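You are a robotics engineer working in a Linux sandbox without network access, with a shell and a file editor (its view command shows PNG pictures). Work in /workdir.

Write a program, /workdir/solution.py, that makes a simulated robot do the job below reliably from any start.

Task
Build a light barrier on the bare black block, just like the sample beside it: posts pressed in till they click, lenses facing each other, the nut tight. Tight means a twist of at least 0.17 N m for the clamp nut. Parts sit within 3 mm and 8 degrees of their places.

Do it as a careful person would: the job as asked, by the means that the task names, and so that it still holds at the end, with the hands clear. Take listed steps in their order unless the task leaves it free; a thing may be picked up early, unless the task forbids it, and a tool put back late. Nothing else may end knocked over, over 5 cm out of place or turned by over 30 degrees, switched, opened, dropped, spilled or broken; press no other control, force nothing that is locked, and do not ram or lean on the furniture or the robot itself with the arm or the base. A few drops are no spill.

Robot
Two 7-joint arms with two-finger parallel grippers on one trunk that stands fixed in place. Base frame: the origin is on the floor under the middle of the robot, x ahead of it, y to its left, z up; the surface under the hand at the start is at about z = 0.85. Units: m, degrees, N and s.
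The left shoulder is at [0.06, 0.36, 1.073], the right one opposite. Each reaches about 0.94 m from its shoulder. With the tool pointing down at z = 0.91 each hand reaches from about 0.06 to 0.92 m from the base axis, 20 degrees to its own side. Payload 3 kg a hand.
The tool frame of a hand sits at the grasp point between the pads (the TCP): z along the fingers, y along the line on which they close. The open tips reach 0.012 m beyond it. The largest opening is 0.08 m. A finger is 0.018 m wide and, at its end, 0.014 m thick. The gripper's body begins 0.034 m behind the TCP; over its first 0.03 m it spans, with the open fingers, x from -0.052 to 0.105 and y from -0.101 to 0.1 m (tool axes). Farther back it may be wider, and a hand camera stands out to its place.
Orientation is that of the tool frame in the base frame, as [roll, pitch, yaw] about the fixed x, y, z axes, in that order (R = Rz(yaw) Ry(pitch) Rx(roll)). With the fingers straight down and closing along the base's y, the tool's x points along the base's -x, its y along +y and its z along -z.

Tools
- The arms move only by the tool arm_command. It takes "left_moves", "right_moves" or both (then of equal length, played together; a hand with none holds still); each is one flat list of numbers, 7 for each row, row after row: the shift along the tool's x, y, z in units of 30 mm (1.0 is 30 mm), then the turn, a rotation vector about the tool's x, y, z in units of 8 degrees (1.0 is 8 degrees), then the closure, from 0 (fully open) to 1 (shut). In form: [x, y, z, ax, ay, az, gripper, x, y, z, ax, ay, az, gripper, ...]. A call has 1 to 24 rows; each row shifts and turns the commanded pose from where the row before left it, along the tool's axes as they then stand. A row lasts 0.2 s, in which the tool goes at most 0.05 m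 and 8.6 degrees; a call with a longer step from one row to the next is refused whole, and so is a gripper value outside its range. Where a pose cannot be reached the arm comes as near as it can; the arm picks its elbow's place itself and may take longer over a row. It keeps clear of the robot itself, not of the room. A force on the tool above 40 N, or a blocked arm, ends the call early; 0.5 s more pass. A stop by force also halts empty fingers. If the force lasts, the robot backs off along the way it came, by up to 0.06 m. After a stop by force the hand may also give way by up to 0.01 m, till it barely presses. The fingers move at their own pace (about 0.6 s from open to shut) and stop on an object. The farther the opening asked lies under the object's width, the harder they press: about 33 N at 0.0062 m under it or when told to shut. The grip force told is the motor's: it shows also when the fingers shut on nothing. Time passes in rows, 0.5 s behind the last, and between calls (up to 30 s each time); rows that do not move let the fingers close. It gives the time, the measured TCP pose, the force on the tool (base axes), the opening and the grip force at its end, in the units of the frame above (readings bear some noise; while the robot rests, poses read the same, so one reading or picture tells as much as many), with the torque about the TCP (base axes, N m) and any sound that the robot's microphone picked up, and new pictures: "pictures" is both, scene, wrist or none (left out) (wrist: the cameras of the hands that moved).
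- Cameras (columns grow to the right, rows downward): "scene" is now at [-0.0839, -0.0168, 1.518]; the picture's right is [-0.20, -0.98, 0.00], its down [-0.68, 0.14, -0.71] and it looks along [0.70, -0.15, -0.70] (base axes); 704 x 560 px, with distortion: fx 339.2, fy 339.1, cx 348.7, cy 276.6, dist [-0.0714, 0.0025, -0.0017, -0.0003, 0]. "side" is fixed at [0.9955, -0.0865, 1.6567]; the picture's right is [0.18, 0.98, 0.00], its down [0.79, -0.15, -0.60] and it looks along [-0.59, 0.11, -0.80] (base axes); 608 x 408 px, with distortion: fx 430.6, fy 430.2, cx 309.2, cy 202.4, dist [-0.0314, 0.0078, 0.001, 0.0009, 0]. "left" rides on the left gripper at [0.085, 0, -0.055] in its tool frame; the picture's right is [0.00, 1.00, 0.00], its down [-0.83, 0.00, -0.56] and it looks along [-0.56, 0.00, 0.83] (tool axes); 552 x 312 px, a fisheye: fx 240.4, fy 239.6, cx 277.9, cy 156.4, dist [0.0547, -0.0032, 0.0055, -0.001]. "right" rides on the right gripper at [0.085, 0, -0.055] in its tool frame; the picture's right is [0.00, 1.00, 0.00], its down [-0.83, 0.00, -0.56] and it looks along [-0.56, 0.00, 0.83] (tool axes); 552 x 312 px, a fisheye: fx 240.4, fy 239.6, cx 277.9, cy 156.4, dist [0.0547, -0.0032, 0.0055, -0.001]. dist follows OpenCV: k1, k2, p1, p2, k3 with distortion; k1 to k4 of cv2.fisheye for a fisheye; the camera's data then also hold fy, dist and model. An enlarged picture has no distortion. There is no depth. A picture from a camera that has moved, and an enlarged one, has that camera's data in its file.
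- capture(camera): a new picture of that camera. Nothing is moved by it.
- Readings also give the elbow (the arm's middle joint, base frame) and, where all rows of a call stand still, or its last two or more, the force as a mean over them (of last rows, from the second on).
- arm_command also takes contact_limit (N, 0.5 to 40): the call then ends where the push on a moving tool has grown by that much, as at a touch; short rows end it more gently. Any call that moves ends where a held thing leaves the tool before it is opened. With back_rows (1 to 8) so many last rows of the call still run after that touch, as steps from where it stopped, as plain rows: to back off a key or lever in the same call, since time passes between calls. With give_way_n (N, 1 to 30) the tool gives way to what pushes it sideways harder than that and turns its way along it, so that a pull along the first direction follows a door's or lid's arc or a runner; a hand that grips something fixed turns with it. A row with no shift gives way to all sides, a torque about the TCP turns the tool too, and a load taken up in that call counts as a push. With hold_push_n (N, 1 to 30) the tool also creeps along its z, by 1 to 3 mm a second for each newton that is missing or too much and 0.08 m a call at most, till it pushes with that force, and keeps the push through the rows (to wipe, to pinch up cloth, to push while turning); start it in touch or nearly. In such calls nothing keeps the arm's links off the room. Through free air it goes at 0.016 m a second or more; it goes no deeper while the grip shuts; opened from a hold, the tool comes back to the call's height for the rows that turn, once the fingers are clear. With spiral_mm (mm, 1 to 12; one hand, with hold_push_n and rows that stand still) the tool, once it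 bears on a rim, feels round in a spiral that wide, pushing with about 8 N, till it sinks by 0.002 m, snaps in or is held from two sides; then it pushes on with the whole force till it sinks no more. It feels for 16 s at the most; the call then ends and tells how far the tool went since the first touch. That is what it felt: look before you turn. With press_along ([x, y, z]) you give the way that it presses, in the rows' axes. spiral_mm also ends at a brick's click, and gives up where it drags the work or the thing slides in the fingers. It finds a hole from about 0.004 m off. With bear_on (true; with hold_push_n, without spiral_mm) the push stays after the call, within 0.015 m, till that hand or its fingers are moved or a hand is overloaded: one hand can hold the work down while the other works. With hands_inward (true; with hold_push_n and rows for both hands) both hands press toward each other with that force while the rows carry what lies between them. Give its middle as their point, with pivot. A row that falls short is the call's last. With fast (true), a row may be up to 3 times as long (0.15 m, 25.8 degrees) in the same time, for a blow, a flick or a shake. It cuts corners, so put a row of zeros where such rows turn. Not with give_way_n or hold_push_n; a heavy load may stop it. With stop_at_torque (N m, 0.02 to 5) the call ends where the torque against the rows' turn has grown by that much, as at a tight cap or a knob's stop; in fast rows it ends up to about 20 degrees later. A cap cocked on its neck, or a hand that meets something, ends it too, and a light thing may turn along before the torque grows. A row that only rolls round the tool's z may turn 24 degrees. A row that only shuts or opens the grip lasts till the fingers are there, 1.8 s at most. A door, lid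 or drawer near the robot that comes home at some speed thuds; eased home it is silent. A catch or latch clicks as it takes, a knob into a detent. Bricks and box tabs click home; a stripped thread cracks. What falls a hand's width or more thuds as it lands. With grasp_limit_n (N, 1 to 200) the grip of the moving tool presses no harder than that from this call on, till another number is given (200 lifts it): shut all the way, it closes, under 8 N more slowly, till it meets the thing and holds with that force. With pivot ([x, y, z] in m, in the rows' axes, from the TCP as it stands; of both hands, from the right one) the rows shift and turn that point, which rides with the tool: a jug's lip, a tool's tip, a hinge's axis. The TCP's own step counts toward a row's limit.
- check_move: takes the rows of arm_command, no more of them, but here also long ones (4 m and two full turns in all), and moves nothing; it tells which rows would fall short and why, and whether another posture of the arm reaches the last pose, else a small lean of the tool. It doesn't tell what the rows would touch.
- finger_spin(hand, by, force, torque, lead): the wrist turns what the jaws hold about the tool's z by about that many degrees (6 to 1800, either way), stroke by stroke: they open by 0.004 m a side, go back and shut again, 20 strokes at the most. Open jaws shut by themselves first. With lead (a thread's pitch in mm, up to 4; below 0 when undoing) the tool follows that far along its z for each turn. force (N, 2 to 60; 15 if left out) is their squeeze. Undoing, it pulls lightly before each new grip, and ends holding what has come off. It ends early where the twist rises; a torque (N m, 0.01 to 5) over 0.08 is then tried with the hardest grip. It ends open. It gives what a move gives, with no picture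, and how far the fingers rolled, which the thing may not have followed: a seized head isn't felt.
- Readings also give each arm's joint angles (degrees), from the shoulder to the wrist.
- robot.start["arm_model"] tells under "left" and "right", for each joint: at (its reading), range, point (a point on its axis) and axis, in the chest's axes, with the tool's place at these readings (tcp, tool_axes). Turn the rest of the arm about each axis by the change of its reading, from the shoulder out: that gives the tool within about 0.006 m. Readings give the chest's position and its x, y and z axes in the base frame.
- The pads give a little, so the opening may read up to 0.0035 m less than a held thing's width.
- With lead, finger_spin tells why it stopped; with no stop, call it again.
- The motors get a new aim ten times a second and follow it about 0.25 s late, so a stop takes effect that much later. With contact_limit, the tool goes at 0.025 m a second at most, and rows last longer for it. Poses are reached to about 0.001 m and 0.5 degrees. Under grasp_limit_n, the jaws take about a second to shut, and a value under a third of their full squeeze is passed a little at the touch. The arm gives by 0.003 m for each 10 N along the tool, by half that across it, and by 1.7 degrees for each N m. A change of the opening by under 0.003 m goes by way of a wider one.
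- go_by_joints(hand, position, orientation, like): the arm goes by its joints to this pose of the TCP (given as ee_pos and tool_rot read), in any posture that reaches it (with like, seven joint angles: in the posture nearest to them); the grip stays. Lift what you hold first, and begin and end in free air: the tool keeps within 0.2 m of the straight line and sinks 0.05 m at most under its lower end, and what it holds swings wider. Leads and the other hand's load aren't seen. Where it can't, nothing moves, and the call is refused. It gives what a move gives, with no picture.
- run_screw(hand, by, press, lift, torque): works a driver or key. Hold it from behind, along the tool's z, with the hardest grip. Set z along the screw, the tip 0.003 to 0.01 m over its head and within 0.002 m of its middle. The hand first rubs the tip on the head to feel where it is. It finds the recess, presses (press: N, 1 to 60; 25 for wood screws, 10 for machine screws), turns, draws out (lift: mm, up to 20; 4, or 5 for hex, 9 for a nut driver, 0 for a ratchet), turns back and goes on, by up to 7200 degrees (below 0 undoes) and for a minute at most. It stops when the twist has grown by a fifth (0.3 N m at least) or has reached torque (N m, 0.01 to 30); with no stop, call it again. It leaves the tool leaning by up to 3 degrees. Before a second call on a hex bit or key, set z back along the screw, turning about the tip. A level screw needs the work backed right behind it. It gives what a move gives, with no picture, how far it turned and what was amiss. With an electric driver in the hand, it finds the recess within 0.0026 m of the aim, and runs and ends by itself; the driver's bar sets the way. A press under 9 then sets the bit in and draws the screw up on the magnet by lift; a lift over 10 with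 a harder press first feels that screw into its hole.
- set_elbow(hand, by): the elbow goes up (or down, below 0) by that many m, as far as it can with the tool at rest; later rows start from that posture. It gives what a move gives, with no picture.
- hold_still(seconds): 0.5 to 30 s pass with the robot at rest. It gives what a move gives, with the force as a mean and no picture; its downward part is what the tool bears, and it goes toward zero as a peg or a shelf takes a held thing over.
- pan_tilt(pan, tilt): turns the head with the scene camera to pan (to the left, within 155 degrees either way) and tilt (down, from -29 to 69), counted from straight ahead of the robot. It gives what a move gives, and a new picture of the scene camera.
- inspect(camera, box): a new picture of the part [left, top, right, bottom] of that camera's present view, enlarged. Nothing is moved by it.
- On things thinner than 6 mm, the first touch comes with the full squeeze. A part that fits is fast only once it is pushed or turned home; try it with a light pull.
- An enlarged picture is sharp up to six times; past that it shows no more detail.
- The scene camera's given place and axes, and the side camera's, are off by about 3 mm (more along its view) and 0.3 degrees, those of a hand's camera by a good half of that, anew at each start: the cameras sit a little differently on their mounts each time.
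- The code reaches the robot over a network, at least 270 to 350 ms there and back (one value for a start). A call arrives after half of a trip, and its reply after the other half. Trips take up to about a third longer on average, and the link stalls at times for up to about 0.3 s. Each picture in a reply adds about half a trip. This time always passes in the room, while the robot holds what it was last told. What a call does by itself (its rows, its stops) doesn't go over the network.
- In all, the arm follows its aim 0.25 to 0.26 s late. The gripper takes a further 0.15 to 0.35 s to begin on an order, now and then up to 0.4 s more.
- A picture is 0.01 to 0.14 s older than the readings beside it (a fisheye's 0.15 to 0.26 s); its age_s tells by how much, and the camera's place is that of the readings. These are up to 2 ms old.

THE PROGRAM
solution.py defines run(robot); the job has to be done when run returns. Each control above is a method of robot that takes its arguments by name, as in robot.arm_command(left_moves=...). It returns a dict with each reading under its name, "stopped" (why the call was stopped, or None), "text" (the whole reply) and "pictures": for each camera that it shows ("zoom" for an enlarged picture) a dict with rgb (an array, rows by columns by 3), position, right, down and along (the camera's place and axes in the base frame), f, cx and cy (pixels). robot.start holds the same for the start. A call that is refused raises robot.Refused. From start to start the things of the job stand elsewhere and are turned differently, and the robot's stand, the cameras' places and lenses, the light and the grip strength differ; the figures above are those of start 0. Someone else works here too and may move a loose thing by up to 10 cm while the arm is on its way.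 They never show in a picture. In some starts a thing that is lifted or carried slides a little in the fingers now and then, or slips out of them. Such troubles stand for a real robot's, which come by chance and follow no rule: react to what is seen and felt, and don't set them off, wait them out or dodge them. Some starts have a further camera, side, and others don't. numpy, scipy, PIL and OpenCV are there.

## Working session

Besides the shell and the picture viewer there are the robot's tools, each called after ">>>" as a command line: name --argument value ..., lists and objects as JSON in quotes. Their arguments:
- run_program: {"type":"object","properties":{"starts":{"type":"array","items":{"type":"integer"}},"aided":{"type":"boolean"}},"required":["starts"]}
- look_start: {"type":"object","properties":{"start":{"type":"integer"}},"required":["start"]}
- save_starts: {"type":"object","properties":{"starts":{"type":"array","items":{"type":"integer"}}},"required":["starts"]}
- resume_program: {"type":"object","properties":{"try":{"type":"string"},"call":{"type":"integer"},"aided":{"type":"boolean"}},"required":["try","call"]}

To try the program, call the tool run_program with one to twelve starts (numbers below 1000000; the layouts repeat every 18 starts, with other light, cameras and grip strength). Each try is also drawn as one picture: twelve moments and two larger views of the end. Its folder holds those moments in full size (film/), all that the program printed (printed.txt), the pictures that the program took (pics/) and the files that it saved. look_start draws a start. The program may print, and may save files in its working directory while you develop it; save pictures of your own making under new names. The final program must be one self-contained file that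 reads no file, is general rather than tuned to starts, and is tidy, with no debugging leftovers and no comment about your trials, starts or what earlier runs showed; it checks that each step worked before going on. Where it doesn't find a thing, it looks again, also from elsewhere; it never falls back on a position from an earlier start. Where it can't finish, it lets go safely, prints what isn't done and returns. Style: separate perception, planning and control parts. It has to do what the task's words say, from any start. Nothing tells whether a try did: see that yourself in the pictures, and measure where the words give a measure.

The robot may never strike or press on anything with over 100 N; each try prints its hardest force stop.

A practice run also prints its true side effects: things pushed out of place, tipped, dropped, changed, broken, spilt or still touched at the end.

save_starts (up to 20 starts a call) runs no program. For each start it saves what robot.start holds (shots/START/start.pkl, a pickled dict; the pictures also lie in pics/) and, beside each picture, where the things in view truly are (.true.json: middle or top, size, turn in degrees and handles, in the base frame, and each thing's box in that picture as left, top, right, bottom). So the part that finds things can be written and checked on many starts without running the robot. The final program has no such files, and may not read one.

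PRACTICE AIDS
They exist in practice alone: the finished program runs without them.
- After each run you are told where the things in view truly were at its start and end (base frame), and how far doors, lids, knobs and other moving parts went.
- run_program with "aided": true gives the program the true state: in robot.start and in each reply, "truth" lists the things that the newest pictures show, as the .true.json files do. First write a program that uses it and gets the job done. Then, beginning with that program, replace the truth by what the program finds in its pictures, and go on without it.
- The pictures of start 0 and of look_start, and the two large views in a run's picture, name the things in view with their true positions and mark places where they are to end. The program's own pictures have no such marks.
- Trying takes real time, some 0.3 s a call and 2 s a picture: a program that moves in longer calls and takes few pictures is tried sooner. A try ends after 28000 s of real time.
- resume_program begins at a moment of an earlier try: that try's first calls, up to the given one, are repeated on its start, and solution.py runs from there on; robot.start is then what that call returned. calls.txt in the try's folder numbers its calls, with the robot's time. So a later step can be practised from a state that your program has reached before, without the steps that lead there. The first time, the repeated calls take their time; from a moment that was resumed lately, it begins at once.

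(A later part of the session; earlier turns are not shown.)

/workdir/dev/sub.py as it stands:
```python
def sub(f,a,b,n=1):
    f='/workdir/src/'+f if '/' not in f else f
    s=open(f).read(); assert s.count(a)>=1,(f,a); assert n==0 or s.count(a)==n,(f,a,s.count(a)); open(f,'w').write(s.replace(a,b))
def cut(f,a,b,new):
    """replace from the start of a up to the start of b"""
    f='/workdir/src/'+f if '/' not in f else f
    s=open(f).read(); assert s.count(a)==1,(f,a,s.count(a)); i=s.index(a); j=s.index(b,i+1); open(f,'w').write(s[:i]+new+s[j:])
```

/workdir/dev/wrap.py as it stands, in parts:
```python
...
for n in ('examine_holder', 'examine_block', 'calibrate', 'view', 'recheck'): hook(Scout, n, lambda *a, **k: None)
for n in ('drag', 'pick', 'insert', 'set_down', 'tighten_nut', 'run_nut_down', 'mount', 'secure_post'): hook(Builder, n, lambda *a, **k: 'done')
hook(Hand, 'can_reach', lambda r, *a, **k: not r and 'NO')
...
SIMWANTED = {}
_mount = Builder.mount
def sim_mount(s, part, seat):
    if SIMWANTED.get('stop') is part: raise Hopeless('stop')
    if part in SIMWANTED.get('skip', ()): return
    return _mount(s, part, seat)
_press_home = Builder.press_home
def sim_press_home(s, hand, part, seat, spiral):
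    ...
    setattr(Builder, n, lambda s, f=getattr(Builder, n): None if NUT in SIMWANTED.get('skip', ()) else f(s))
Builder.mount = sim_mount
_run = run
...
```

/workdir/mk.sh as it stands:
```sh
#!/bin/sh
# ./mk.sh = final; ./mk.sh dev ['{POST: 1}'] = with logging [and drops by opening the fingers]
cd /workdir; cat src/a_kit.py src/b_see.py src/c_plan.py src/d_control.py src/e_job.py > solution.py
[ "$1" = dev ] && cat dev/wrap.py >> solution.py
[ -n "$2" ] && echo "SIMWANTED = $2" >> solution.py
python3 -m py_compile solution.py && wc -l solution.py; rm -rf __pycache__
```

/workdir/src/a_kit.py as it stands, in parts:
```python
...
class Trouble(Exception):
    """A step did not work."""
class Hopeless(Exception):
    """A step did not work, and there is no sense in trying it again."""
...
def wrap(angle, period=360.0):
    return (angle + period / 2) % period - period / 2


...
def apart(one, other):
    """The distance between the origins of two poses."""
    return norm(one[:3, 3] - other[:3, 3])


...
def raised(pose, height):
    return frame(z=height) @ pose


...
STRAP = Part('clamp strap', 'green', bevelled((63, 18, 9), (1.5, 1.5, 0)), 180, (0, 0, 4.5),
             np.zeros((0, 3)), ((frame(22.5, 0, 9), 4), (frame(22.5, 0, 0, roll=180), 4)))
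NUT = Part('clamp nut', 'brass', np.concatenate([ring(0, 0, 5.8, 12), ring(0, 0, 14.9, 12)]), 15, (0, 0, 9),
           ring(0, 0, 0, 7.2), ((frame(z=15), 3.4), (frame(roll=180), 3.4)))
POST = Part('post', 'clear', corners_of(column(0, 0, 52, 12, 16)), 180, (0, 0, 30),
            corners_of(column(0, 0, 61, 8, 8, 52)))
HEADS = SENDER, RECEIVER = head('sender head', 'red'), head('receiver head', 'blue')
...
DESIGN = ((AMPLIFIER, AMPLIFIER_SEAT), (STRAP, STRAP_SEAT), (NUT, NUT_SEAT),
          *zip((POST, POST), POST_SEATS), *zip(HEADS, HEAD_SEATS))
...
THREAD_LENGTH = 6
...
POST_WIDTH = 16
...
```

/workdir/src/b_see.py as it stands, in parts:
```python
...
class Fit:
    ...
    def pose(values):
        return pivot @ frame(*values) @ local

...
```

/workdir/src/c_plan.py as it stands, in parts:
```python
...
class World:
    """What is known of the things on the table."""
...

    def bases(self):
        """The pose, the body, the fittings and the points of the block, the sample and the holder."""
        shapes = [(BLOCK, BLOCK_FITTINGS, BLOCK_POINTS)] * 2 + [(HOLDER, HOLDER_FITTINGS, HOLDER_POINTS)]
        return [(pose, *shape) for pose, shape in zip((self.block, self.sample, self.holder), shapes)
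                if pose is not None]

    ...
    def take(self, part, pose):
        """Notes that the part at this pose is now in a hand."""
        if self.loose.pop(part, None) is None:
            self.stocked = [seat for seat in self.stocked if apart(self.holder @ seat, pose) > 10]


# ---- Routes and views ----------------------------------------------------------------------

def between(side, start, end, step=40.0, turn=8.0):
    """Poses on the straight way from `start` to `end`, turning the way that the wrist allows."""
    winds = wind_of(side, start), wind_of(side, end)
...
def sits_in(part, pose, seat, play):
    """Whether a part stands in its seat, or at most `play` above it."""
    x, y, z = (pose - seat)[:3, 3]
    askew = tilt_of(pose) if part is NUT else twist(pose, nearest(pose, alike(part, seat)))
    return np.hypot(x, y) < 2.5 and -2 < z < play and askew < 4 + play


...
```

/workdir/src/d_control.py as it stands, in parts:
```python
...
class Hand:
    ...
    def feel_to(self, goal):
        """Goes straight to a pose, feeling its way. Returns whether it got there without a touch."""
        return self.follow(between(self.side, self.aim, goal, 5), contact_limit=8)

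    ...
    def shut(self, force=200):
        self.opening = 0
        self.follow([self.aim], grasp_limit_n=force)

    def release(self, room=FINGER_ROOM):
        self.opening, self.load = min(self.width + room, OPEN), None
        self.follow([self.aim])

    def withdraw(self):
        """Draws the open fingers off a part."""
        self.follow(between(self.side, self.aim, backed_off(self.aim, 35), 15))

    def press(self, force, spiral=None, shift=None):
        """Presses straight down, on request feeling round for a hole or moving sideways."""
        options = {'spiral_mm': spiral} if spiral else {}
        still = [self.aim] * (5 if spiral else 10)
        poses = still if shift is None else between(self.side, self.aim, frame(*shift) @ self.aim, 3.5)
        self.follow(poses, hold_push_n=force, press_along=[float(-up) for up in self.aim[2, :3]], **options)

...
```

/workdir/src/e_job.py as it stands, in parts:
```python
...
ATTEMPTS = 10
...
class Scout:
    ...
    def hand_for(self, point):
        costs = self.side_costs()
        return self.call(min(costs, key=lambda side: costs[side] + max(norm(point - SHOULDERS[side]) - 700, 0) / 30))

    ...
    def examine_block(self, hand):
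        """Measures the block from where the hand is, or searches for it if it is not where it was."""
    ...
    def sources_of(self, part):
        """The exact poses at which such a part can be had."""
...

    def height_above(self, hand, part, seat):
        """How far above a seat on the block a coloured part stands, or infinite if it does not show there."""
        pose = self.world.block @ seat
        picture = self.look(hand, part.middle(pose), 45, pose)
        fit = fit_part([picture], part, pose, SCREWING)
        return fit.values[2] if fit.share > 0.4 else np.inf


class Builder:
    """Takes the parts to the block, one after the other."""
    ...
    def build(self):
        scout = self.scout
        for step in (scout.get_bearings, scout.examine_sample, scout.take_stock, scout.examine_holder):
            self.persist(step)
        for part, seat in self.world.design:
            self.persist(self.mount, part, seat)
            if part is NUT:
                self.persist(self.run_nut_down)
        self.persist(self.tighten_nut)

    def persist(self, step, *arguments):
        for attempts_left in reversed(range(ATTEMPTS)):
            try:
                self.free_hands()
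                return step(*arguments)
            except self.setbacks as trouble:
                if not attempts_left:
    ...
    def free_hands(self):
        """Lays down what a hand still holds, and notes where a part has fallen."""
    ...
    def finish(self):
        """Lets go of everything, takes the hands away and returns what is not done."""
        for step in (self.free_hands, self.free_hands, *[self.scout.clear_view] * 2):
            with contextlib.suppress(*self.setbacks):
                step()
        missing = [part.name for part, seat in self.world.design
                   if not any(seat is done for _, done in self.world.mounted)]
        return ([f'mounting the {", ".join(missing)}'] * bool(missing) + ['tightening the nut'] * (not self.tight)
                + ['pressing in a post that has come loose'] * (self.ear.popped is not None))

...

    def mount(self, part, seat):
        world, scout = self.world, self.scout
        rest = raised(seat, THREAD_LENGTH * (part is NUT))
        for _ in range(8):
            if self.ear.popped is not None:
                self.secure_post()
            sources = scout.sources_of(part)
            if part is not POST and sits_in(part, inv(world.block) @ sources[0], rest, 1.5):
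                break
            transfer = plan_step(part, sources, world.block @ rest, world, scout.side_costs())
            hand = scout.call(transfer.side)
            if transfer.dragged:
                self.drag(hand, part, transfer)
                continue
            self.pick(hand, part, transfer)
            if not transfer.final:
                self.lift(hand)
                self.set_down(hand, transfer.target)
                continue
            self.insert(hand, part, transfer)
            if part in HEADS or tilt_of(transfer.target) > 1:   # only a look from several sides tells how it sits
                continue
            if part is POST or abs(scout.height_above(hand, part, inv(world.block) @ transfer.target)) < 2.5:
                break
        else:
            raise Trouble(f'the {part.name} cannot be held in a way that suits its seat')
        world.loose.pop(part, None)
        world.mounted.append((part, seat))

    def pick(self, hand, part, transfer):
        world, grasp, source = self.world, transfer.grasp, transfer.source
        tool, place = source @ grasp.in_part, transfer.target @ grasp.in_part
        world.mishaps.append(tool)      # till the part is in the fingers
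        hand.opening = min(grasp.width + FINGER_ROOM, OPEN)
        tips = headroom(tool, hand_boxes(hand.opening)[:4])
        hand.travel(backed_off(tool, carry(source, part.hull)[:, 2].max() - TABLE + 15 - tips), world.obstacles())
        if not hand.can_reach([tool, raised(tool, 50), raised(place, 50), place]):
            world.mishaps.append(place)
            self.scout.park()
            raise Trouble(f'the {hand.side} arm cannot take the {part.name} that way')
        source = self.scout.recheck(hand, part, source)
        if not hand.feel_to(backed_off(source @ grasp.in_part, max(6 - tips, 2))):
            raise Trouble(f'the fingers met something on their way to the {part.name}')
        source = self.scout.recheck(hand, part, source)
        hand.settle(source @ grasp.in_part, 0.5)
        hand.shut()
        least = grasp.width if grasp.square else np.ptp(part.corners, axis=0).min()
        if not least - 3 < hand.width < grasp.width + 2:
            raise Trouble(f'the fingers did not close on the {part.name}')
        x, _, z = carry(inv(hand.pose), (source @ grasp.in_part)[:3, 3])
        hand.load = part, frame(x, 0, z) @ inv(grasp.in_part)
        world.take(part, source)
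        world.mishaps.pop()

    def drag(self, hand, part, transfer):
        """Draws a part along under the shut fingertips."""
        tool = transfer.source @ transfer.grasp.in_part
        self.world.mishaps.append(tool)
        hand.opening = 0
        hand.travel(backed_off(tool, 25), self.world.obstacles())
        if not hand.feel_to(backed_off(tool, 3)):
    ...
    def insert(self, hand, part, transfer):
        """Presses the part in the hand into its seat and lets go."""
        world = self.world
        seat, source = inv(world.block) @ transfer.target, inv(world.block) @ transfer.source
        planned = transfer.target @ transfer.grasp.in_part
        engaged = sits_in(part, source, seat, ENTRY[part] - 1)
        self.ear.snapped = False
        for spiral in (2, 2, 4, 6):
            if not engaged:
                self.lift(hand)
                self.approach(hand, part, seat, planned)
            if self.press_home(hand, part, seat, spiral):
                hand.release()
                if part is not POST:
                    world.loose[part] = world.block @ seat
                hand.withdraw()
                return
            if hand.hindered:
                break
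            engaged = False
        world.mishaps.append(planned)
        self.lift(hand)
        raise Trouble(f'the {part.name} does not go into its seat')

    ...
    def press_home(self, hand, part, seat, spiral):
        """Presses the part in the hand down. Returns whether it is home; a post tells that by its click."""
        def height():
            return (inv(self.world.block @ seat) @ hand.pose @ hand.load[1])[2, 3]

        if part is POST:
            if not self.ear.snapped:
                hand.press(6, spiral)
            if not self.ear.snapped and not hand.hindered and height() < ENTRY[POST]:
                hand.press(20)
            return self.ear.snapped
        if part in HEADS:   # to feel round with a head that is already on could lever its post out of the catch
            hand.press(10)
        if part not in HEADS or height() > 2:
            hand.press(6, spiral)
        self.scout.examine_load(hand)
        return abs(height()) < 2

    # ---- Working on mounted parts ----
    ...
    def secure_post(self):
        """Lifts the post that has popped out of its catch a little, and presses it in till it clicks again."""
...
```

```bash
cd /workdir && sed -n 340,681p src/c_plan.py
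```

```text
# ---- Grasps and transfers ------------------------------------------------------------------

LEANS = (0, 8, -8, 15, -15, 22, -22, 29, -29, 35, -35, 43, -43)
DEPTHS = (8, 6, 4.5, 3, 1, -2)      # how far the fingertips reach below a part's core
SHIFTS = (0, 4, -4, 8, -8, 15, -15, 22, -22)
SKEWS = (0, 20, -20, 35, -35)
CANTS = {AMPLIFIER: (0, 12, -12)}   # its seat is so low that the hand may have to tip sideways to clear the sample
TIPPINGS = [tool_pose(0, 0, 0, 0, lean) for lean in (22, 29, 35, 47, -43, -49, -55, -61, -68)]


@dataclass(frozen=True, eq=False)
class Grasp:
    in_part: np.ndarray     # the tool's pose in the part's frame
    width: float
    cost: float
    square: bool            # the pads lie flat on the part's body, so that it can be placed exactly
    skew: bool              # they meet its edges, which only serves to fetch it out of a corner


@functools.lru_cache(None)
def grasps_of(part, face):
    """The ways to hold a part that lies on this face, the plainest first."""
    is_round = part is NUT and face in (0, 5)
    grasps = []
    for turn, skew in itertools.product(range(0, 360, 30 if is_round else 90), SKEWS[:1 if is_round else None]):
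        laid = frame(yaw=turn) @ FACES[face] @ frame(*-np.array(part.core))
        body, hull = carry(laid, part.corners), carry(laid, part.hull)
        length, width, _ = np.ptp(hull, axis=0)
        cos, sin = np.cos(np.radians(skew)), abs(np.sin(np.radians(skew)))
        across = min(width * cos + length * sin, (width + 18 * sin) / cos)
        square = not skew and width < np.ptp(body[:, 1]) + 0.5
        flank = body[body[:, 1] > body[:, 1].max() - 1, 2].max()    # how high its side reaches above the core
        room = max(np.ptp(body[:, 0]) / 2 - 4.5, 4) if square else 0 if skew else 4
        depths = [depth for depth in DEPTHS if depth + flank >= 4.5 and hull[:, 2].min() < -depth - 1]
        for shift, depth, lean in itertools.product([at for at in SHIFTS if abs(at) <= room], depths, LEANS):
            height = 12 * np.cos(np.radians(lean)) + 9 * abs(np.sin(np.radians(lean))) - depth
            tool = tool_pose(shift, hull[:, 1].max() - width / 2, height, skew, lean)
            cost = (across / 15 + 12 / (depth + flank) + abs(shift) / 6 + (abs(lean) + 5 * bool(lean)) / 12
                    + 4 * (not square) + abs(skew) / 10)
            if carry(inv(tool), hull)[:, 2].min() > -33 and across + 6 < OPEN:
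                grasps.append(Grasp(inv(laid) @ tool, across, cost, square, bool(skew)))
    return sorted(grasps, key=lambda grasp: grasp.cost)


def seating_grasps(part, face):
    """Those ways to hold a part on this face in which it could be stood upright."""
    grasps = [grasp for lying_on in {0, face} for grasp in grasps_of(part, lying_on)
              if grasp.square and tilt_of(grasp.in_part) > 180 - TILT_LIMIT
              and tilt_of(FACES[face] @ grasp.in_part) > 180 - TILT_LIMIT]
    return sorted(grasps, key=lambda grasp: grasp.cost)


def from_table(part, face, grasps):
    """Those of the grasps that can be had when the part lies on the table on this face."""
    lying = part.laid(FACES[face])
    return [grasp for grasp in grasps if clears_table(lying @ grasp.in_part, hand_boxes(grasp.width))]


@dataclass
class Transfer:
    side: str
    grasp: Grasp
    source: np.ndarray
    target: np.ndarray
    cost: float
    final: bool = False     # the target is the part's seat
    dragged: bool = False   # the fingers stay shut and draw the part along under their tips


def cheapest(transfers):
    return min(filter(None, transfers), key=lambda transfer: transfer.cost, default=None)


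def varied(holds, count=10):
    """The cheapest holds that differ in the hand or in the way it points, the plainest grasp first."""
    kept = []
    for hold in sorted(holds, key=lambda hold: hold[2]):
        if len(kept) < count and all(hold[0] != side or twist(hold[1].in_part, grasp.in_part) > 10
                                     for side, grasp, *_ in kept):
            kept.append(hold)
    return sorted(kept, key=lambda hold: hold[1].cost)


def alike(part, pose):
    """The poses that put a part in the same place."""
    turns = {NUT: range(0, 360, 45), POST: (0, 180)}.get(part, (0,))
    return [pose @ frame(yaw=turn) for turn in turns]


def canted(part, seat, angle):
    """The pose in which a part stands in its seat on one long edge. It drops flat when it is let go."""
    turn = frame(z=ENTRY[part] / 2, roll=angle) @ frame(z=-ENTRY[part] / 2)
    return raised(seat @ turn, -carry(turn, part.hull)[:, 2].min())


def sits_in(part, pose, seat, play):
    """Whether a part stands in its seat, or at most `play` above it."""
    x, y, z = (pose - seat)[:3, 3]
    askew = tilt_of(pose) if part is NUT else twist(pose, nearest(pose, alike(part, seat)))
    return np.hypot(x, y) < 2.5 and -2 < z < play and askew < 4 + play


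def free_spots(world, obstacles, near, count):
    """Bare places on the table, some way apart and well away from tall things, the nearest first."""
    room = np.where(obstacles[:, 2] > TABLE + 70, 100, 42)
    chosen = []
    for spot in world.bare_table[np.argsort(norm(world.bare_table - near, axis=1))]:
        if (len(chosen) < count and all(norm(spot - other) > 35 for other in chosen)
                and np.all(norm(obstacles[:, :2] - spot[:2], axis=1) > room)):
            chosen.append(spot)
    return chosen


def toppled(part, turn):
    """The turn in which a part comes to rest if it is let go in this one, or None if that is unsure."""
    pitches = np.arange(-120, 121)
    x, _, z = carry(turn, part.hull - part.centre).T
    slopes = np.diff((np.outer(np.sin(np.radians(pitches)), x) - np.outer(np.cos(np.radians(pitches)), z)).max(1))
    rests = []
    for start in (114, 126):
        way = 1 if slopes[start] < 0 else -1
        rests.append(pitches[start] + way * np.argmax(way * slopes[start::way] > 0))
    return frame(pitch=max(rests)) @ turn if np.ptp(rests) < 3 else None


@functools.lru_cache(None)
def tumbles(part, face, grasp):
    """Lists (turn, drop, cost): ways to let a part go so far tipped that it comes to rest nearer to upright."""
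    ways, boxes = [], hand_boxes(0)
    for tool in () if grasp.skew else TIPPINGS:
        turn = tool @ inv(grasp.in_part)
        turn[:3, 3] = 0
        tool = part.laid(turn) @ grasp.in_part
        drop = max(4.5 - headroom(tool, boxes[4:]), 1.5 - headroom(tool, boxes[:4]), 0)
        landing = toppled(part, turn) if drop < 13 else None
        if landing is not None and (tilt_of(landing) < 5 or tilt_of(landing) < tilt_of(FACES[face]) - 60):
            ways.append((turn, drop, 4 + twist(turn, landing) / 15 + drop / 4 + tilt_of(landing) / 9))
    return ways


class Move:
    """Works out how to take a part from where it lies towards its seat."""

    def __init__(self, part, source, seat, world, side_costs):
        self.part, self.source, self.world, self.side_costs = part, source, world, side_costs
        self.face = face_of(source)
        self.yaw = yaw_of(part.levelled(source) @ inv(FACES[self.face]))
        self.obstacles = world.obstacles(but=source)
        self.seat = min((canted(part, seat, angle) for angle in CANTS.get(part, (0,))), key=self.seat_cost)

    def cost_at(self, side, tool, width, margin, stroke=FINGER_ROOM):
        """How awkward a pose is, and all the more if it has failed before."""
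        cost = awkwardness(side, tool, width, self.obstacles, margin, stroke)
        if cost < np.inf:
            cost += 4 * sum(apart(tool, other) < 15 and twist(tool, other) < 25 for other in self.world.mishaps) ** 2
        return cost

    def holds(self, pose, grasps, margin):
        """Yields (side, grasp, cost) for each way to have the fingers round the part at `pose`."""
        for grasp, (side, side_cost) in itertools.product(grasps, self.side_costs.items()):
            cost = side_cost + grasp.cost + self.cost_at(side, pose @ grasp.in_part, grasp.width, margin)
            if cost < np.inf:
                yield side, grasp, cost

    def least_cost(self, pose, grasps, margin):
        """What the easiest of these holds costs."""
        least = np.inf
        for _, grasp, cost in self.holds(pose, grasps, margin):
            if grasp.cost >= least:
                break
            least = min(least, cost)
        return least

    def seat_cost(self, seat):
        return self.least_cost(seat, from_table(self.part, 0, seating_grasps(self.part, 0)), 2.4) + tilt_of(seat) / 4

    def is_wedged(self):
        """Whether the part is hard to get at where it lies."""
        return self.least_cost(self.source, grasps_of(self.part, self.face), 6) > 18

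    def best_transfer(self, source, holds, targets, margin):
        """The easiest way to take the part from `source` to one of `targets` with one of the holds, or None."""
        best = Transfer(None, None, source, None, np.inf)
        for side, grasp, cost in holds:
            if grasp.cost >= best.cost:
                break
            for target in targets if cost < best.cost else ():
                place = target @ grasp.in_part
                total = (cost + self.cost_at(side, place, grasp.width, margin)
                         + abs(wind_of(side, place) - wind_of(side, source @ grasp.in_part)) / 400)
                if total < best.cost:
                    best = Transfer(side, grasp, source, target, total)
        return best if best.side else None

    def direct(self):
        """A transfer straight to the seat, or None."""
        picks = self.holds(self.source, seating_grasps(self.part, self.face), 6)
        transfer = self.best_transfer(self.source, picks, alike(self.part, self.seat), 2.4)
        return transfer and replace(transfer, final=True)

    def detour(self):
        """A transfer to a bare place from where the way is easier, or None. Its cost covers all the way."""
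        picks = list(self.holds(self.source, grasps_of(self.part, self.face), 6))
        spots = free_spots(self.world, self.obstacles, (self.source[:3, 3] + self.seat[:3, 3]) / 2, 16)
        return cheapest([self.relay(varied(picks), spots), self.tumble(picks, spots) if self.face else None])

    def ways_on(self):
        """The holds by which the part could go on if it lay free, with the cost of all but taking it."""
        part, face = self.part, self.face
        ways = [hold for seat in alike(part, self.seat)[:2]
                for hold in varied(self.holds(seat, from_table(part, face, seating_grasps(part, face)), 2.4))]
        ways += varied([(side, grasp, side_cost + grasp.cost + extra + 3) for side, side_cost in self.side_costs.items()
                        for grasp in from_table(part, face, grasps_of(part, face) if face else ())
                        for _, _, extra in tumbles(part, face, grasp)], 4)
        return sorted(ways, key=lambda way: way[2])

    def relay(self, picks, spots):
        """Lays the part down on the same face, where it is easiest to go on with."""
        ways, best = self.ways_on(), None
        for spot, yaw in itertools.product(spots, range(0, 360, 30)):
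            first = self.best_transfer(self.source, picks, [self.part.laid(FACES[self.face], spot, yaw)], 6)
            for side, grasp, cost in ways if first else ():
                if best and first.cost + cost + 0.3 > best.cost:
                    break
                cost += first.cost + self.cost_at(side, first.target @ grasp.in_part, grasp.width, 6)
                if cost + 0.3 < (best.cost if best else np.inf):
                    best = replace(first, cost=cost)
        return best

    def tumble(self, picks, spots):
        """Tips the part on to a face that is nearer to upright."""
        ways = [(side, grasp, cost + extra, turn, drop) for side, grasp, cost in picks
                for turn, drop, extra in tumbles(self.part, self.face, grasp)]
        return cheapest(
            self.best_transfer(self.source, [(side, grasp, cost)], [
                raised(self.part.laid(turn, spot, yaw), drop) for spot in spots for yaw in range(0, 360, 30)], 12)
            for side, grasp, cost, turn, drop in varied(ways, 6))

    def ways_out(self):
        """Yields (shift, cost) for the ways to slide the part, on its level, to where it can be grasped."""
        part, source = self.part, self.source
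        grasps = [grasp for grasp in grasps_of(part, self.face) if not grasp.skew]
        grasps = grasps[::len(grasps) // 120 + 1]
        bottom = carry(source, part.hull)[:, 2].min()
        walls, core = self.obstacles[self.obstacles[:, 2] > bottom + 2.5], part.box[None] + [[1.5], [-1.5]]
        table = cv2.convexHull(np.float32([*self.world.table_points(), part.middle(source)])[:, :2].copy())
        for direction in carry(frame(yaw=self.yaw), ring(0, 0, 0, 1, 16)):
            for length in range(4, 81, 4):
                target = frame(*length * direction) @ source
                borne = (cv2.pointPolygonTest(table, part.middle(target)[:2].tolist(), False) > 0 if bottom < TABLE + 20
                         else on_block(part.middle(target), self.world.block, 8))
                if not borne or gaps(walls, target, core).min() == 0:
                    break
                if length in (8, 16, 28, 44, 60, 80):
                    costs = [cost for *_, cost in itertools.islice(self.holds(target, grasps, 8), 8)]
                    if costs:
                        yield length * direction, length / 25 + min(costs)

    def touches(self):
        """Yields (side, tool, cost) for the ways to set the shut fingertips on top of the part."""
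        part, source = self.part, self.source
        middle, body = part.middle(source), carry(source, surface([part.corners.min(0), part.corners.max(0)]))
        spots = carry(source, part.centre + 0.35 * np.ptp(part.corners, axis=0) * grid(*[(-1, 0, 1)] * 3))
        leans = [(0, 0), *itertools.product((12, 24, 36), range(0, 360, 45))]
        for spot, turn, (lean, way) in itertools.product(spots[spots[:, 2] > middle[2] + 1], range(0, 360, 30), leans):
            top = body[norm((body - spot)[:, :2], axis=1) < (6 if lean else 15), 2].max()
            tool = tool_pose(*spot[:2], top, self.yaw + turn + way, lean) @ frame(yaw=way)
            tool = tool @ frame(*np.sign(tool[2, :3].round(2)) * FINGERTIP)
            for side, side_cost in self.side_costs.items():
                cost = side_cost + norm((spot - middle)[:2]) / 6 + lean / 12 + self.cost_at(side, tool, 0, 4, 0)
                if cost < np.inf:
                    yield side, tool, cost

    def drag(self):
        """A way to draw the part out of a tight spot, or None."""
        touches, best = sorted(self.touches(), key=lambda touch: touch[2]), None
        ways_out = sorted(self.ways_out() if touches else (), key=lambda way: way[1])
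        for (shift, rest), (side, tool, cost) in itertools.product(ways_out, touches[:150]):
            if cost + rest < (best.cost if best else np.inf):
                way = [frame(*share * shift) @ tool for share in np.linspace(0, 1, int(norm(shift) / 15) + 2)[1:]]
                cost += rest + max(self.cost_at(side, pose, 0, 4, 0) for pose in way)
                if cost < (best.cost if best else np.inf):
                    touch = Grasp(inv(self.source) @ tool, width=0, cost=0, square=False, skew=False)
                    best = Transfer(side, touch, self.source, frame(*shift) @ self.source, cost, dragged=True)
        return best


def plan_step(part, sources, seat, world, side_costs):
    """The next transfer that brings a part from one of the sources towards its seat."""
    moves = [Move(part, source, seat, world, side_costs) for source in sources]
    best = cheapest(move.direct() for move in moves)
    if best is None or best.cost > 11:
        detour = cheapest(move.detour() for move in moves)
        best = detour if best is None or detour and detour.cost + 2 < best.cost else best
    if best is None and all(move.seat_cost(move.seat) == np.inf for move in moves):
        raise Trouble(f'there is no room for a hand at the seat of the {part.name}')
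    if best is None or best.cost > 30 and all(move.is_wedged() for move in moves):
        best = cheapest(move.drag() for move in moves) or best
    if best is None:
        raise Trouble(f'there is no way to take hold of the {part.name}')
    return best


def plan_put_down(side, tool, load, width, world):
    """A pose on the bare table at which to be rid of the part in a hand, or None."""
    part, held = load
    obstacles = world.obstacles()
    spots = free_spots(world, obstacles, tool[:3, 3], 12)
    for drop, face in itertools.product((0, 6, 12, 24), FACES):
        targets = [raised(part.laid(face, spot, yaw), drop) for spot in spots for yaw in range(0, 360, 30)]
        costs = [awkwardness(side, target @ inv(held), width, obstacles, 12) + apart(target, tool) / 100
                 + abs(wind_of(side, target @ inv(held)) - wind_of(side, tool)) / 200 for target in targets]
        if min(costs, default=np.inf) < np.inf:
            return targets[int(np.argmin(costs))]
    return None


def easiest_grip(name, grips, width, stroke, obstacles, side_costs):
    """Of several (side, tool), the one at which it is easiest to hold a mounted part and turn it by `stroke`."""
    costs = [side_costs[side] + max(awkwardness(side, tool @ frame(yaw=angle), width - 2, obstacles, 6)
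                                    for angle in np.linspace(0, stroke, stroke // 10 + 1)) for side, tool in grips]
    if min(costs) == np.inf:
        raise Trouble(f'there is no room for a hand at the {name}')
    return grips[int(np.argmin(costs))]


def plan_post_grip(seat, world, side_costs):
    """The side and the pose with which to hold a mounted post, together with a head that is on it."""
    post, obstacles = world.block @ seat, world.obstacles()
    grips = [(side, post @ tool_pose(0, 0, POST_GRIP + lean / 5, heading, lean))
             for side, heading, lean in itertools.product(side_costs, (0, 180), (0, 15))]
    others = obstacles[norm((obstacles - post[:3, 3])[:, :2], axis=1) > 18]
    return easiest_grip(POST.name, grips, POST_WIDTH, 0, others, side_costs)


def plan_nut_grip(stroke, world, side_costs):
    """The side and the pose with which to begin a clockwise stroke on the nut."""
    nut = world.block @ NUT_SEAT
    place = carry(nut, (0, 0, NUT_GRIP))
    grips = [(side, tool_pose(*place, heading_at(side, place, wind)))
             for side, wind in itertools.product(side_costs, range(-140, 141, 10))]
    return easiest_grip(NUT.name, grips, NUT_WIDTH, stroke, world.obstacles(but=nut), side_costs)
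```

```bash
cd /workdir && sed -n 296,318p src/e_job.py; sed -n 220,312p src/b_see.py; cat dev/ev.py
```

```text
                    if score < POST_MAY_SHOW:
                        break
                    place = POST.middle(pose)
                    pose, score = self.seek_post(place, 85, 60, 20)
                    if norm(POST.middle(pose) - place) < 15:
                        if score > POST_SHOWS:
                            world.loose[POST] = POST.settled(pose)
                            return world.loose[POST]
                        break
        raise Hopeless('a post is nowhere to be seen')

    def seek_post(self, near, height, radius, reach):
        """The best pose for a post in views of a place from all round, and how clearly it shows."""
        world = self.world
        pictures = []
        for _ in range(4):
            pictures.append(self.fresh_view(near, pictures, height, radius))
            self.note_neighbours(pictures[-1], POST, near)
        for picture in pictures:
            hide_other_lines(picture, near, world.solids(but=world.loose[POST]),
                             [(world.block, BLOCK), (world.holder, HOLDER)])
        return locate_post(pictures, near, reach)

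    in_view = picture.shows(pixels) & (sample(picture.hidden, pixels) < 0.1)
    found = in_view & peaks.any(1) & (peak > 0.035)
    return pixels + np.where(found, shift, 0)[:, None] * inward, inward, in_view, found


@dataclass
class Fit:
    values: np.ndarray
    matched: int            # outline points that lie on an edge
    share: float            # their share of those in view
    pose: np.ndarray = None


def fit_outline(pictures, colour, outline, seen_as, leeway, spans, hints=None):
    """Finds the values for which `outline`, at the poses seen_as(values, picture), meets the edges.

    `leeway` is how far each value is expected to lie from zero; `spans` are the distances over
    which edges are sought, round by round. With `hints`, a pose for each picture, the first round
    seeks them there.
    """
    leeway = np.array(leeway, float)
    values = np.zeros(len(leeway))
    for span in spans:
        matches, in_view = [], 0
        for index, picture in enumerate(pictures):
            seen = inv(picture.camera) @ hints[index] if hints else seen_as(values, picture)
            points, directions = outline(seen)
            edges, normals, visible, found = find_edges(
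                picture, colour, carry(seen, points), directions @ seen[:3, :3].T, span)
            matches.append((picture, points[found], edges[found], normals[found]))
            in_view += visible.sum()

        def misses(trial):
            gaps = []
            for picture, points, edges, normals in matches:
                placed = carry(seen_as(trial, picture), points)
                gaps.append(((picture.pixels(placed) - edges) * normals).sum(1) * placed[:, 2] / picture.focal)
            return np.concatenate(gaps)

        gaps = misses(values)
        slopes = np.stack([(misses(values + 0.01 * step) - gaps) / 0.01 for step in np.diag(leeway)], 1)
        change = np.zeros(len(leeway))
        for softness in np.array([3, 2, 1.5, 1, 1, 1]) * max(0.12 * span, 0.12):
            weighted = slopes.T / (1 + ((gaps + slopes @ change) / softness) ** 2) / 0.5 ** 2
            change = -np.linalg.solve(weighted @ slopes + np.eye(len(leeway)), weighted @ gaps + values / leeway)
        values, hints = values + change * leeway, None
    tolerance = max(0.4, 0.8 / pictures[0].focal * seen_as(values, pictures[0])[2, 3])
    matched = int((np.abs(misses(values)) < tolerance).sum())
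    return Fit(values, matched, matched / max(in_view, 1))


# How far a fit may shift a thing along x, y and z, and turn it about z, y and x.
SLIDING, ANY_WAY = (4, 4, 0.01, 6, 0.01, 0.01), (2, 2, 2, 4, 4, 4)
SCREWING, BETWEEN_PADS = (0.2, 0.2, 4, 0.01, 0.01, 0.01), (2, 0.4, 2, 0.5, 4, 0.5)


def fit_pose(pictures, colour, outline, guess, pivot, leeway, spans):
    """Fits a thing's pose by shifting and turning the guess in the frame `pivot`."""
    local = inv(pivot) @ guess

    def pose(values):
        return pivot @ frame(*values) @ local

    fit = fit_outline(pictures, colour, outline, lambda values, picture: inv(picture.camera) @ pose(values),
                      leeway, spans)
    fit.pose = pose(np.where(np.array(leeway) > 0.01, fit.values, 0))
    return fit


def fit_block(pictures, guess, spans=(4, 2.5, 1.2, 0.7)):
    return fit_pose(pictures, 'light', block_outline, guess, guess, SLIDING, spans)


def fit_holder(picture, guess):
    rough = fit_pose([picture], 'slate', plate_outline, guess, guess, SLIDING, (6, 4, 2.5, 1.5)).pose
    return fit_pose([picture], 'light', holder_outline, rough, rough, SLIDING, (1.2, 0.7))


def fit_part(pictures, part, guess, leeway=SLIDING, spans=(2.5, 1.2, 0.7)):
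    if part is NUT:     # its outline does not tell its turn
        leeway = (*leeway[:3], 0.01, *leeway[4:])
    return fit_pose(pictures, part.colour, silhouette(part.coloured), guess, frame(*part.middle(guess)), leeway, spans)


def fit_held(picture, part, tool, guess):
    """Fits the pose of a part in the fingers, where it can only slide and swing."""
    outline = silhouette(part.coloured)
    fits = [fit_pose([picture], part.colour, outline, tool @ frame(pitch=swing) @ inv(tool) @ guess,
                     tool, BETWEEN_PADS, (5, 3, 1.5, 0.7)) for swing in (0, -15, 15, -30, 30)]
    return max(fits, key=lambda fit: fit.share + 0.08 * (fit is fits[0]))


def fit_camera_mount(pictures, blocks):
import sys,re,glob,numpy as np
for f in sum((sorted(glob.glob(f'runs/{a}*/log.txt'),key=lambda p:int(re.search(r'start(\d+)',p)[1])) for a in sys.argv[1:]),[]):
    out=[]; part=''; last=0
    for l in open(f):
        m=re.match(r'\s*([\d.]+) #(\d+) (.*)',l)
        if not m: continue
        n,l=m[2],m[3]
        if l.startswith('plan_step'):
            w=l.split(); i=w.index('cost'); part=w[i-2][:3] if w[i-2]!='head' else w[1][:3]; last=0
            out.append(f'|{part}{w[i-1][0].upper()}'+(f' l{w[i+3]}' if w[i+3] not in('0','-0') else '')+(f' t{w[i+5]}' if abs(int(w[i+3]))!=int(w[i+5]) else '')+(' rel' if 'RELAY' in l else ''))
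        elif l.startswith('examine_load') and 'true-off [' in l:
            v=np.array(l.split('true-off [')[1].split(']')[0].split(),float); t=int((re.search(r'tilt (\d+)',l) or [0,0])[1])
            if abs(np.linalg.norm(v)+t/2-last)>1.8: out.append(f'#{n} off({np.hypot(*v[:2]):.1f},{v[2]:.1f},t{t})'); last=np.linalg.norm(v)+t/2
        elif 'left the tool' in l: out.append(f'#{n} DROP')
        elif l.startswith('TROUBLE'): out.append(f'#{n} <{l[8:70]}>')
        elif l.startswith('press'): out.append('p'+('S' if 'True' in l else '')+re.search(r'z ([-\d.]+)',l)[1])
        elif l.startswith('twist_against 0.2'): out.append('T'+l.split()[1][2:]+':'+l.split()[3])
        elif l.startswith('SIMDROP'): out.append(f'#{n} SIM')
        elif 'Traceback' in l: out.append('CRASH')
        elif l.startswith('PRINT') and 'again' not in l: out.append(l[6:60])
    print(f.split('/')[1],' '.join(out))
```

```bash
cd /workdir/dev && cat > /tmp/ed1.py <<'EOF'
from sub import *
sub('b_see.py', """    return max(fits, key=lambda fit: fit.share + 0.08 * (fit is fits[0]))
""", """    steadiness = 0.08 if part is STRAP else 0.25    # a long part swings more readily
    return max(fits, key=lambda fit: fit.share + steadiness * (fit is fits[0]))
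""")
sub('c_plan.py', """    def bases(self):
""", """    def missing(self):
        \"\"\"The parts that have yet to be mounted, with their seats.\"\"\"
        return [(part, seat) for part, seat in self.design if not any(seat is done for _, done in self.mounted)]

    def bases(self):
""")
sub('c_plan.py', """            self.stocked = [seat for seat in self.stocked if apart(self.holder @ seat, pose) > 10]
""", """            self.stocked = [seat for seat in self.stocked if apart(self.holder @ seat, pose) > 10]

    def lose_post(self, seat):
        \"\"\"Notes that a post has left its seat, and so has a head that was on it.\"\"\"
        self.mounted = [(part, other) for part, other in self.mounted if norm((other - seat)[:2, 3]) > 1]
        self.loose[POST] = self.block @ seat
""")
sub('e_job.py', """        for part, seat in self.world.design:
            self.persist(self.mount, part, seat)
            if part is NUT:
                self.persist(self.run_nut_down)
        self.persist(self.tighten_nut)

    def persist(self, step, *arguments):
        for attempts_left in reversed(range(ATTEMPTS)):
            try:
                self.free_hands()
                return step(*arguments)
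""", """        for _ in range(2 * len(DESIGN)):    # a post that comes out has to be mounted again
            if self.world.missing() and self.persist(self.mount_next) is NUT:
                self.persist(self.run_nut_down)
        self.persist(self.tighten_nut)

    def persist(self, step):
        for attempts_left in reversed(range(ATTEMPTS)):
            try:
                self.free_hands()
                return step()
""")
sub('e_job.py', """        missing = [part.name for part, seat in self.world.design
                   if not any(seat is done for _, done in self.world.mounted)]
""", """        missing = [part.name for part, _ in self.world.missing()]
""")
sub('e_job.py', """    def mount(self, part, seat):
        world, scout = self.world, self.scout
        rest = raised(seat, THREAD_LENGTH * (part is NUT))
        for _ in range(8):
            if self.ear.popped is not None:
                self.secure_post()
            sources = scout.sources_of(part)
            if part is not POST and sits_in(part, inv(world.block) @ sources[0], rest, 1.5):
                break
""", """    def mount_next(self):
        \"\"\"Mounts the first part that is missing, and returns it.\"\"\"
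        world, scout = self.world, self.scout
        part, seat = world.missing()[0]
        rest = raised(seat, THREAD_LENGTH * (part is NUT))
        for _ in range(8):
            if self.ear.popped is not None:
                self.secure_post()
            sources = scout.sources_of(part)
            if part is not POST and scout.is_seated(part, sources[0], rest):
                break
""")
sub('e_job.py', """        world.mounted.append((part, seat))
""", """        world.mounted.append((part, seat))
        return part
""")
sub('e_job.py', """    def height_above(self, hand, part, seat):
""", """    def is_seated(self, part, pose, seat):
        \"\"\"Whether a part stands in a seat. If it only just does not, the block may have been pushed.\"\"\"
        world = self.world
        if apart(pose, world.block @ seat) < 15 and not sits_in(part, inv(world.block) @ pose, seat, 1.5):
            self.examine_block(self.hand_for(pose[:3, 3]))
        return sits_in(part, inv(world.block) @ pose, seat, 1.5)

    def height_above(self, hand, part, seat):
""")
sub('e_job.py', """            if hand.hindered:
                break
            engaged = False
""", """            if hand.hindered or part in HEADS and self.ear.popped is not None:
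                break
            engaged = False
""")
sub('e_job.py', """        return abs(height()) < 2
""", """        return abs(height()) < (5 if part in HEADS else 2)  # to lift a head that is partly on could pull at its post
""")
sub('e_job.py', """        hand.shut()
        if abs(hand.width - POST_WIDTH) < 3:
            hand.feel_to(raised(hand.aim, 5))
            for force in (6, 20):
                if not ear.snapped:
                    hand.press(force)
        hand.release()
        hand.withdraw()
        if ear.popped is not None:
""", """        hand.shut()
        gone = hand.width < POST_WIDTH / 2
        if abs(hand.width - POST_WIDTH) < 3:
            hand.feel_to(raised(hand.aim, 5))
            for force in (6, 20):
                if not ear.snapped:
                    hand.press(force)
        hand.release()
        hand.withdraw()
        if gone:
            world.lose_post(seat)
            ear.popped = None
            raise Trouble('a post has come out')
        if ear.popped is not None:
""")
sub('/workdir/dev/wrap.py', """_mount = Builder.mount
def sim_mount(s, part, seat):
    if SIMWANTED.get('stop') is part: raise Hopeless('stop')
    if part in SIMWANTED.get('skip', ()): return
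    return _mount(s, part, seat)
""", """_mount = Builder.mount_next
def sim_mount(s):
    if SIMWANTED.get('stop') is s.world.missing()[0][0]: raise Hopeless('stop')
    return _mount(s)
_missing = World.missing
World.missing = lambda w: [(p, s) for p, s in _missing(w) if p not in SIMWANTED.get('skip', ())]
""")
sub('/workdir/dev/wrap.py', "Builder.mount = sim_mount", "Builder.mount_next = sim_mount")
sub('/workdir/dev/wrap.py', "'run_nut_down', 'mount', 'secure_post')", "'run_nut_down', 'mount_next', 'secure_post')")
EOF
python3 /tmp/ed1.py; PYTHONPATH=. python3 /tmp/ed1.py 2>&1 | tail -1; cd .. && ./mk.sh dev && awk 'length>120' src/*.py; grep -n "world.design\|\.design" src/*.py
```

```text
2621 solution.py
src/c_plan.py:181:        for base, seats in ((self.block, self.mounted), (self.sample, self.design),
src/c_plan.py:188:        return [(part, seat) for part, seat in self.design if not any(seat is done for _, done in self.mounted)]
src/e_job.py:204:                world.sample, world.design = readingTraceback (most recent call last):
  File "/tmp/ed1.py", line 1, in <module>
    from sub import *
ModuleNotFoundError: No module named 'sub'
```

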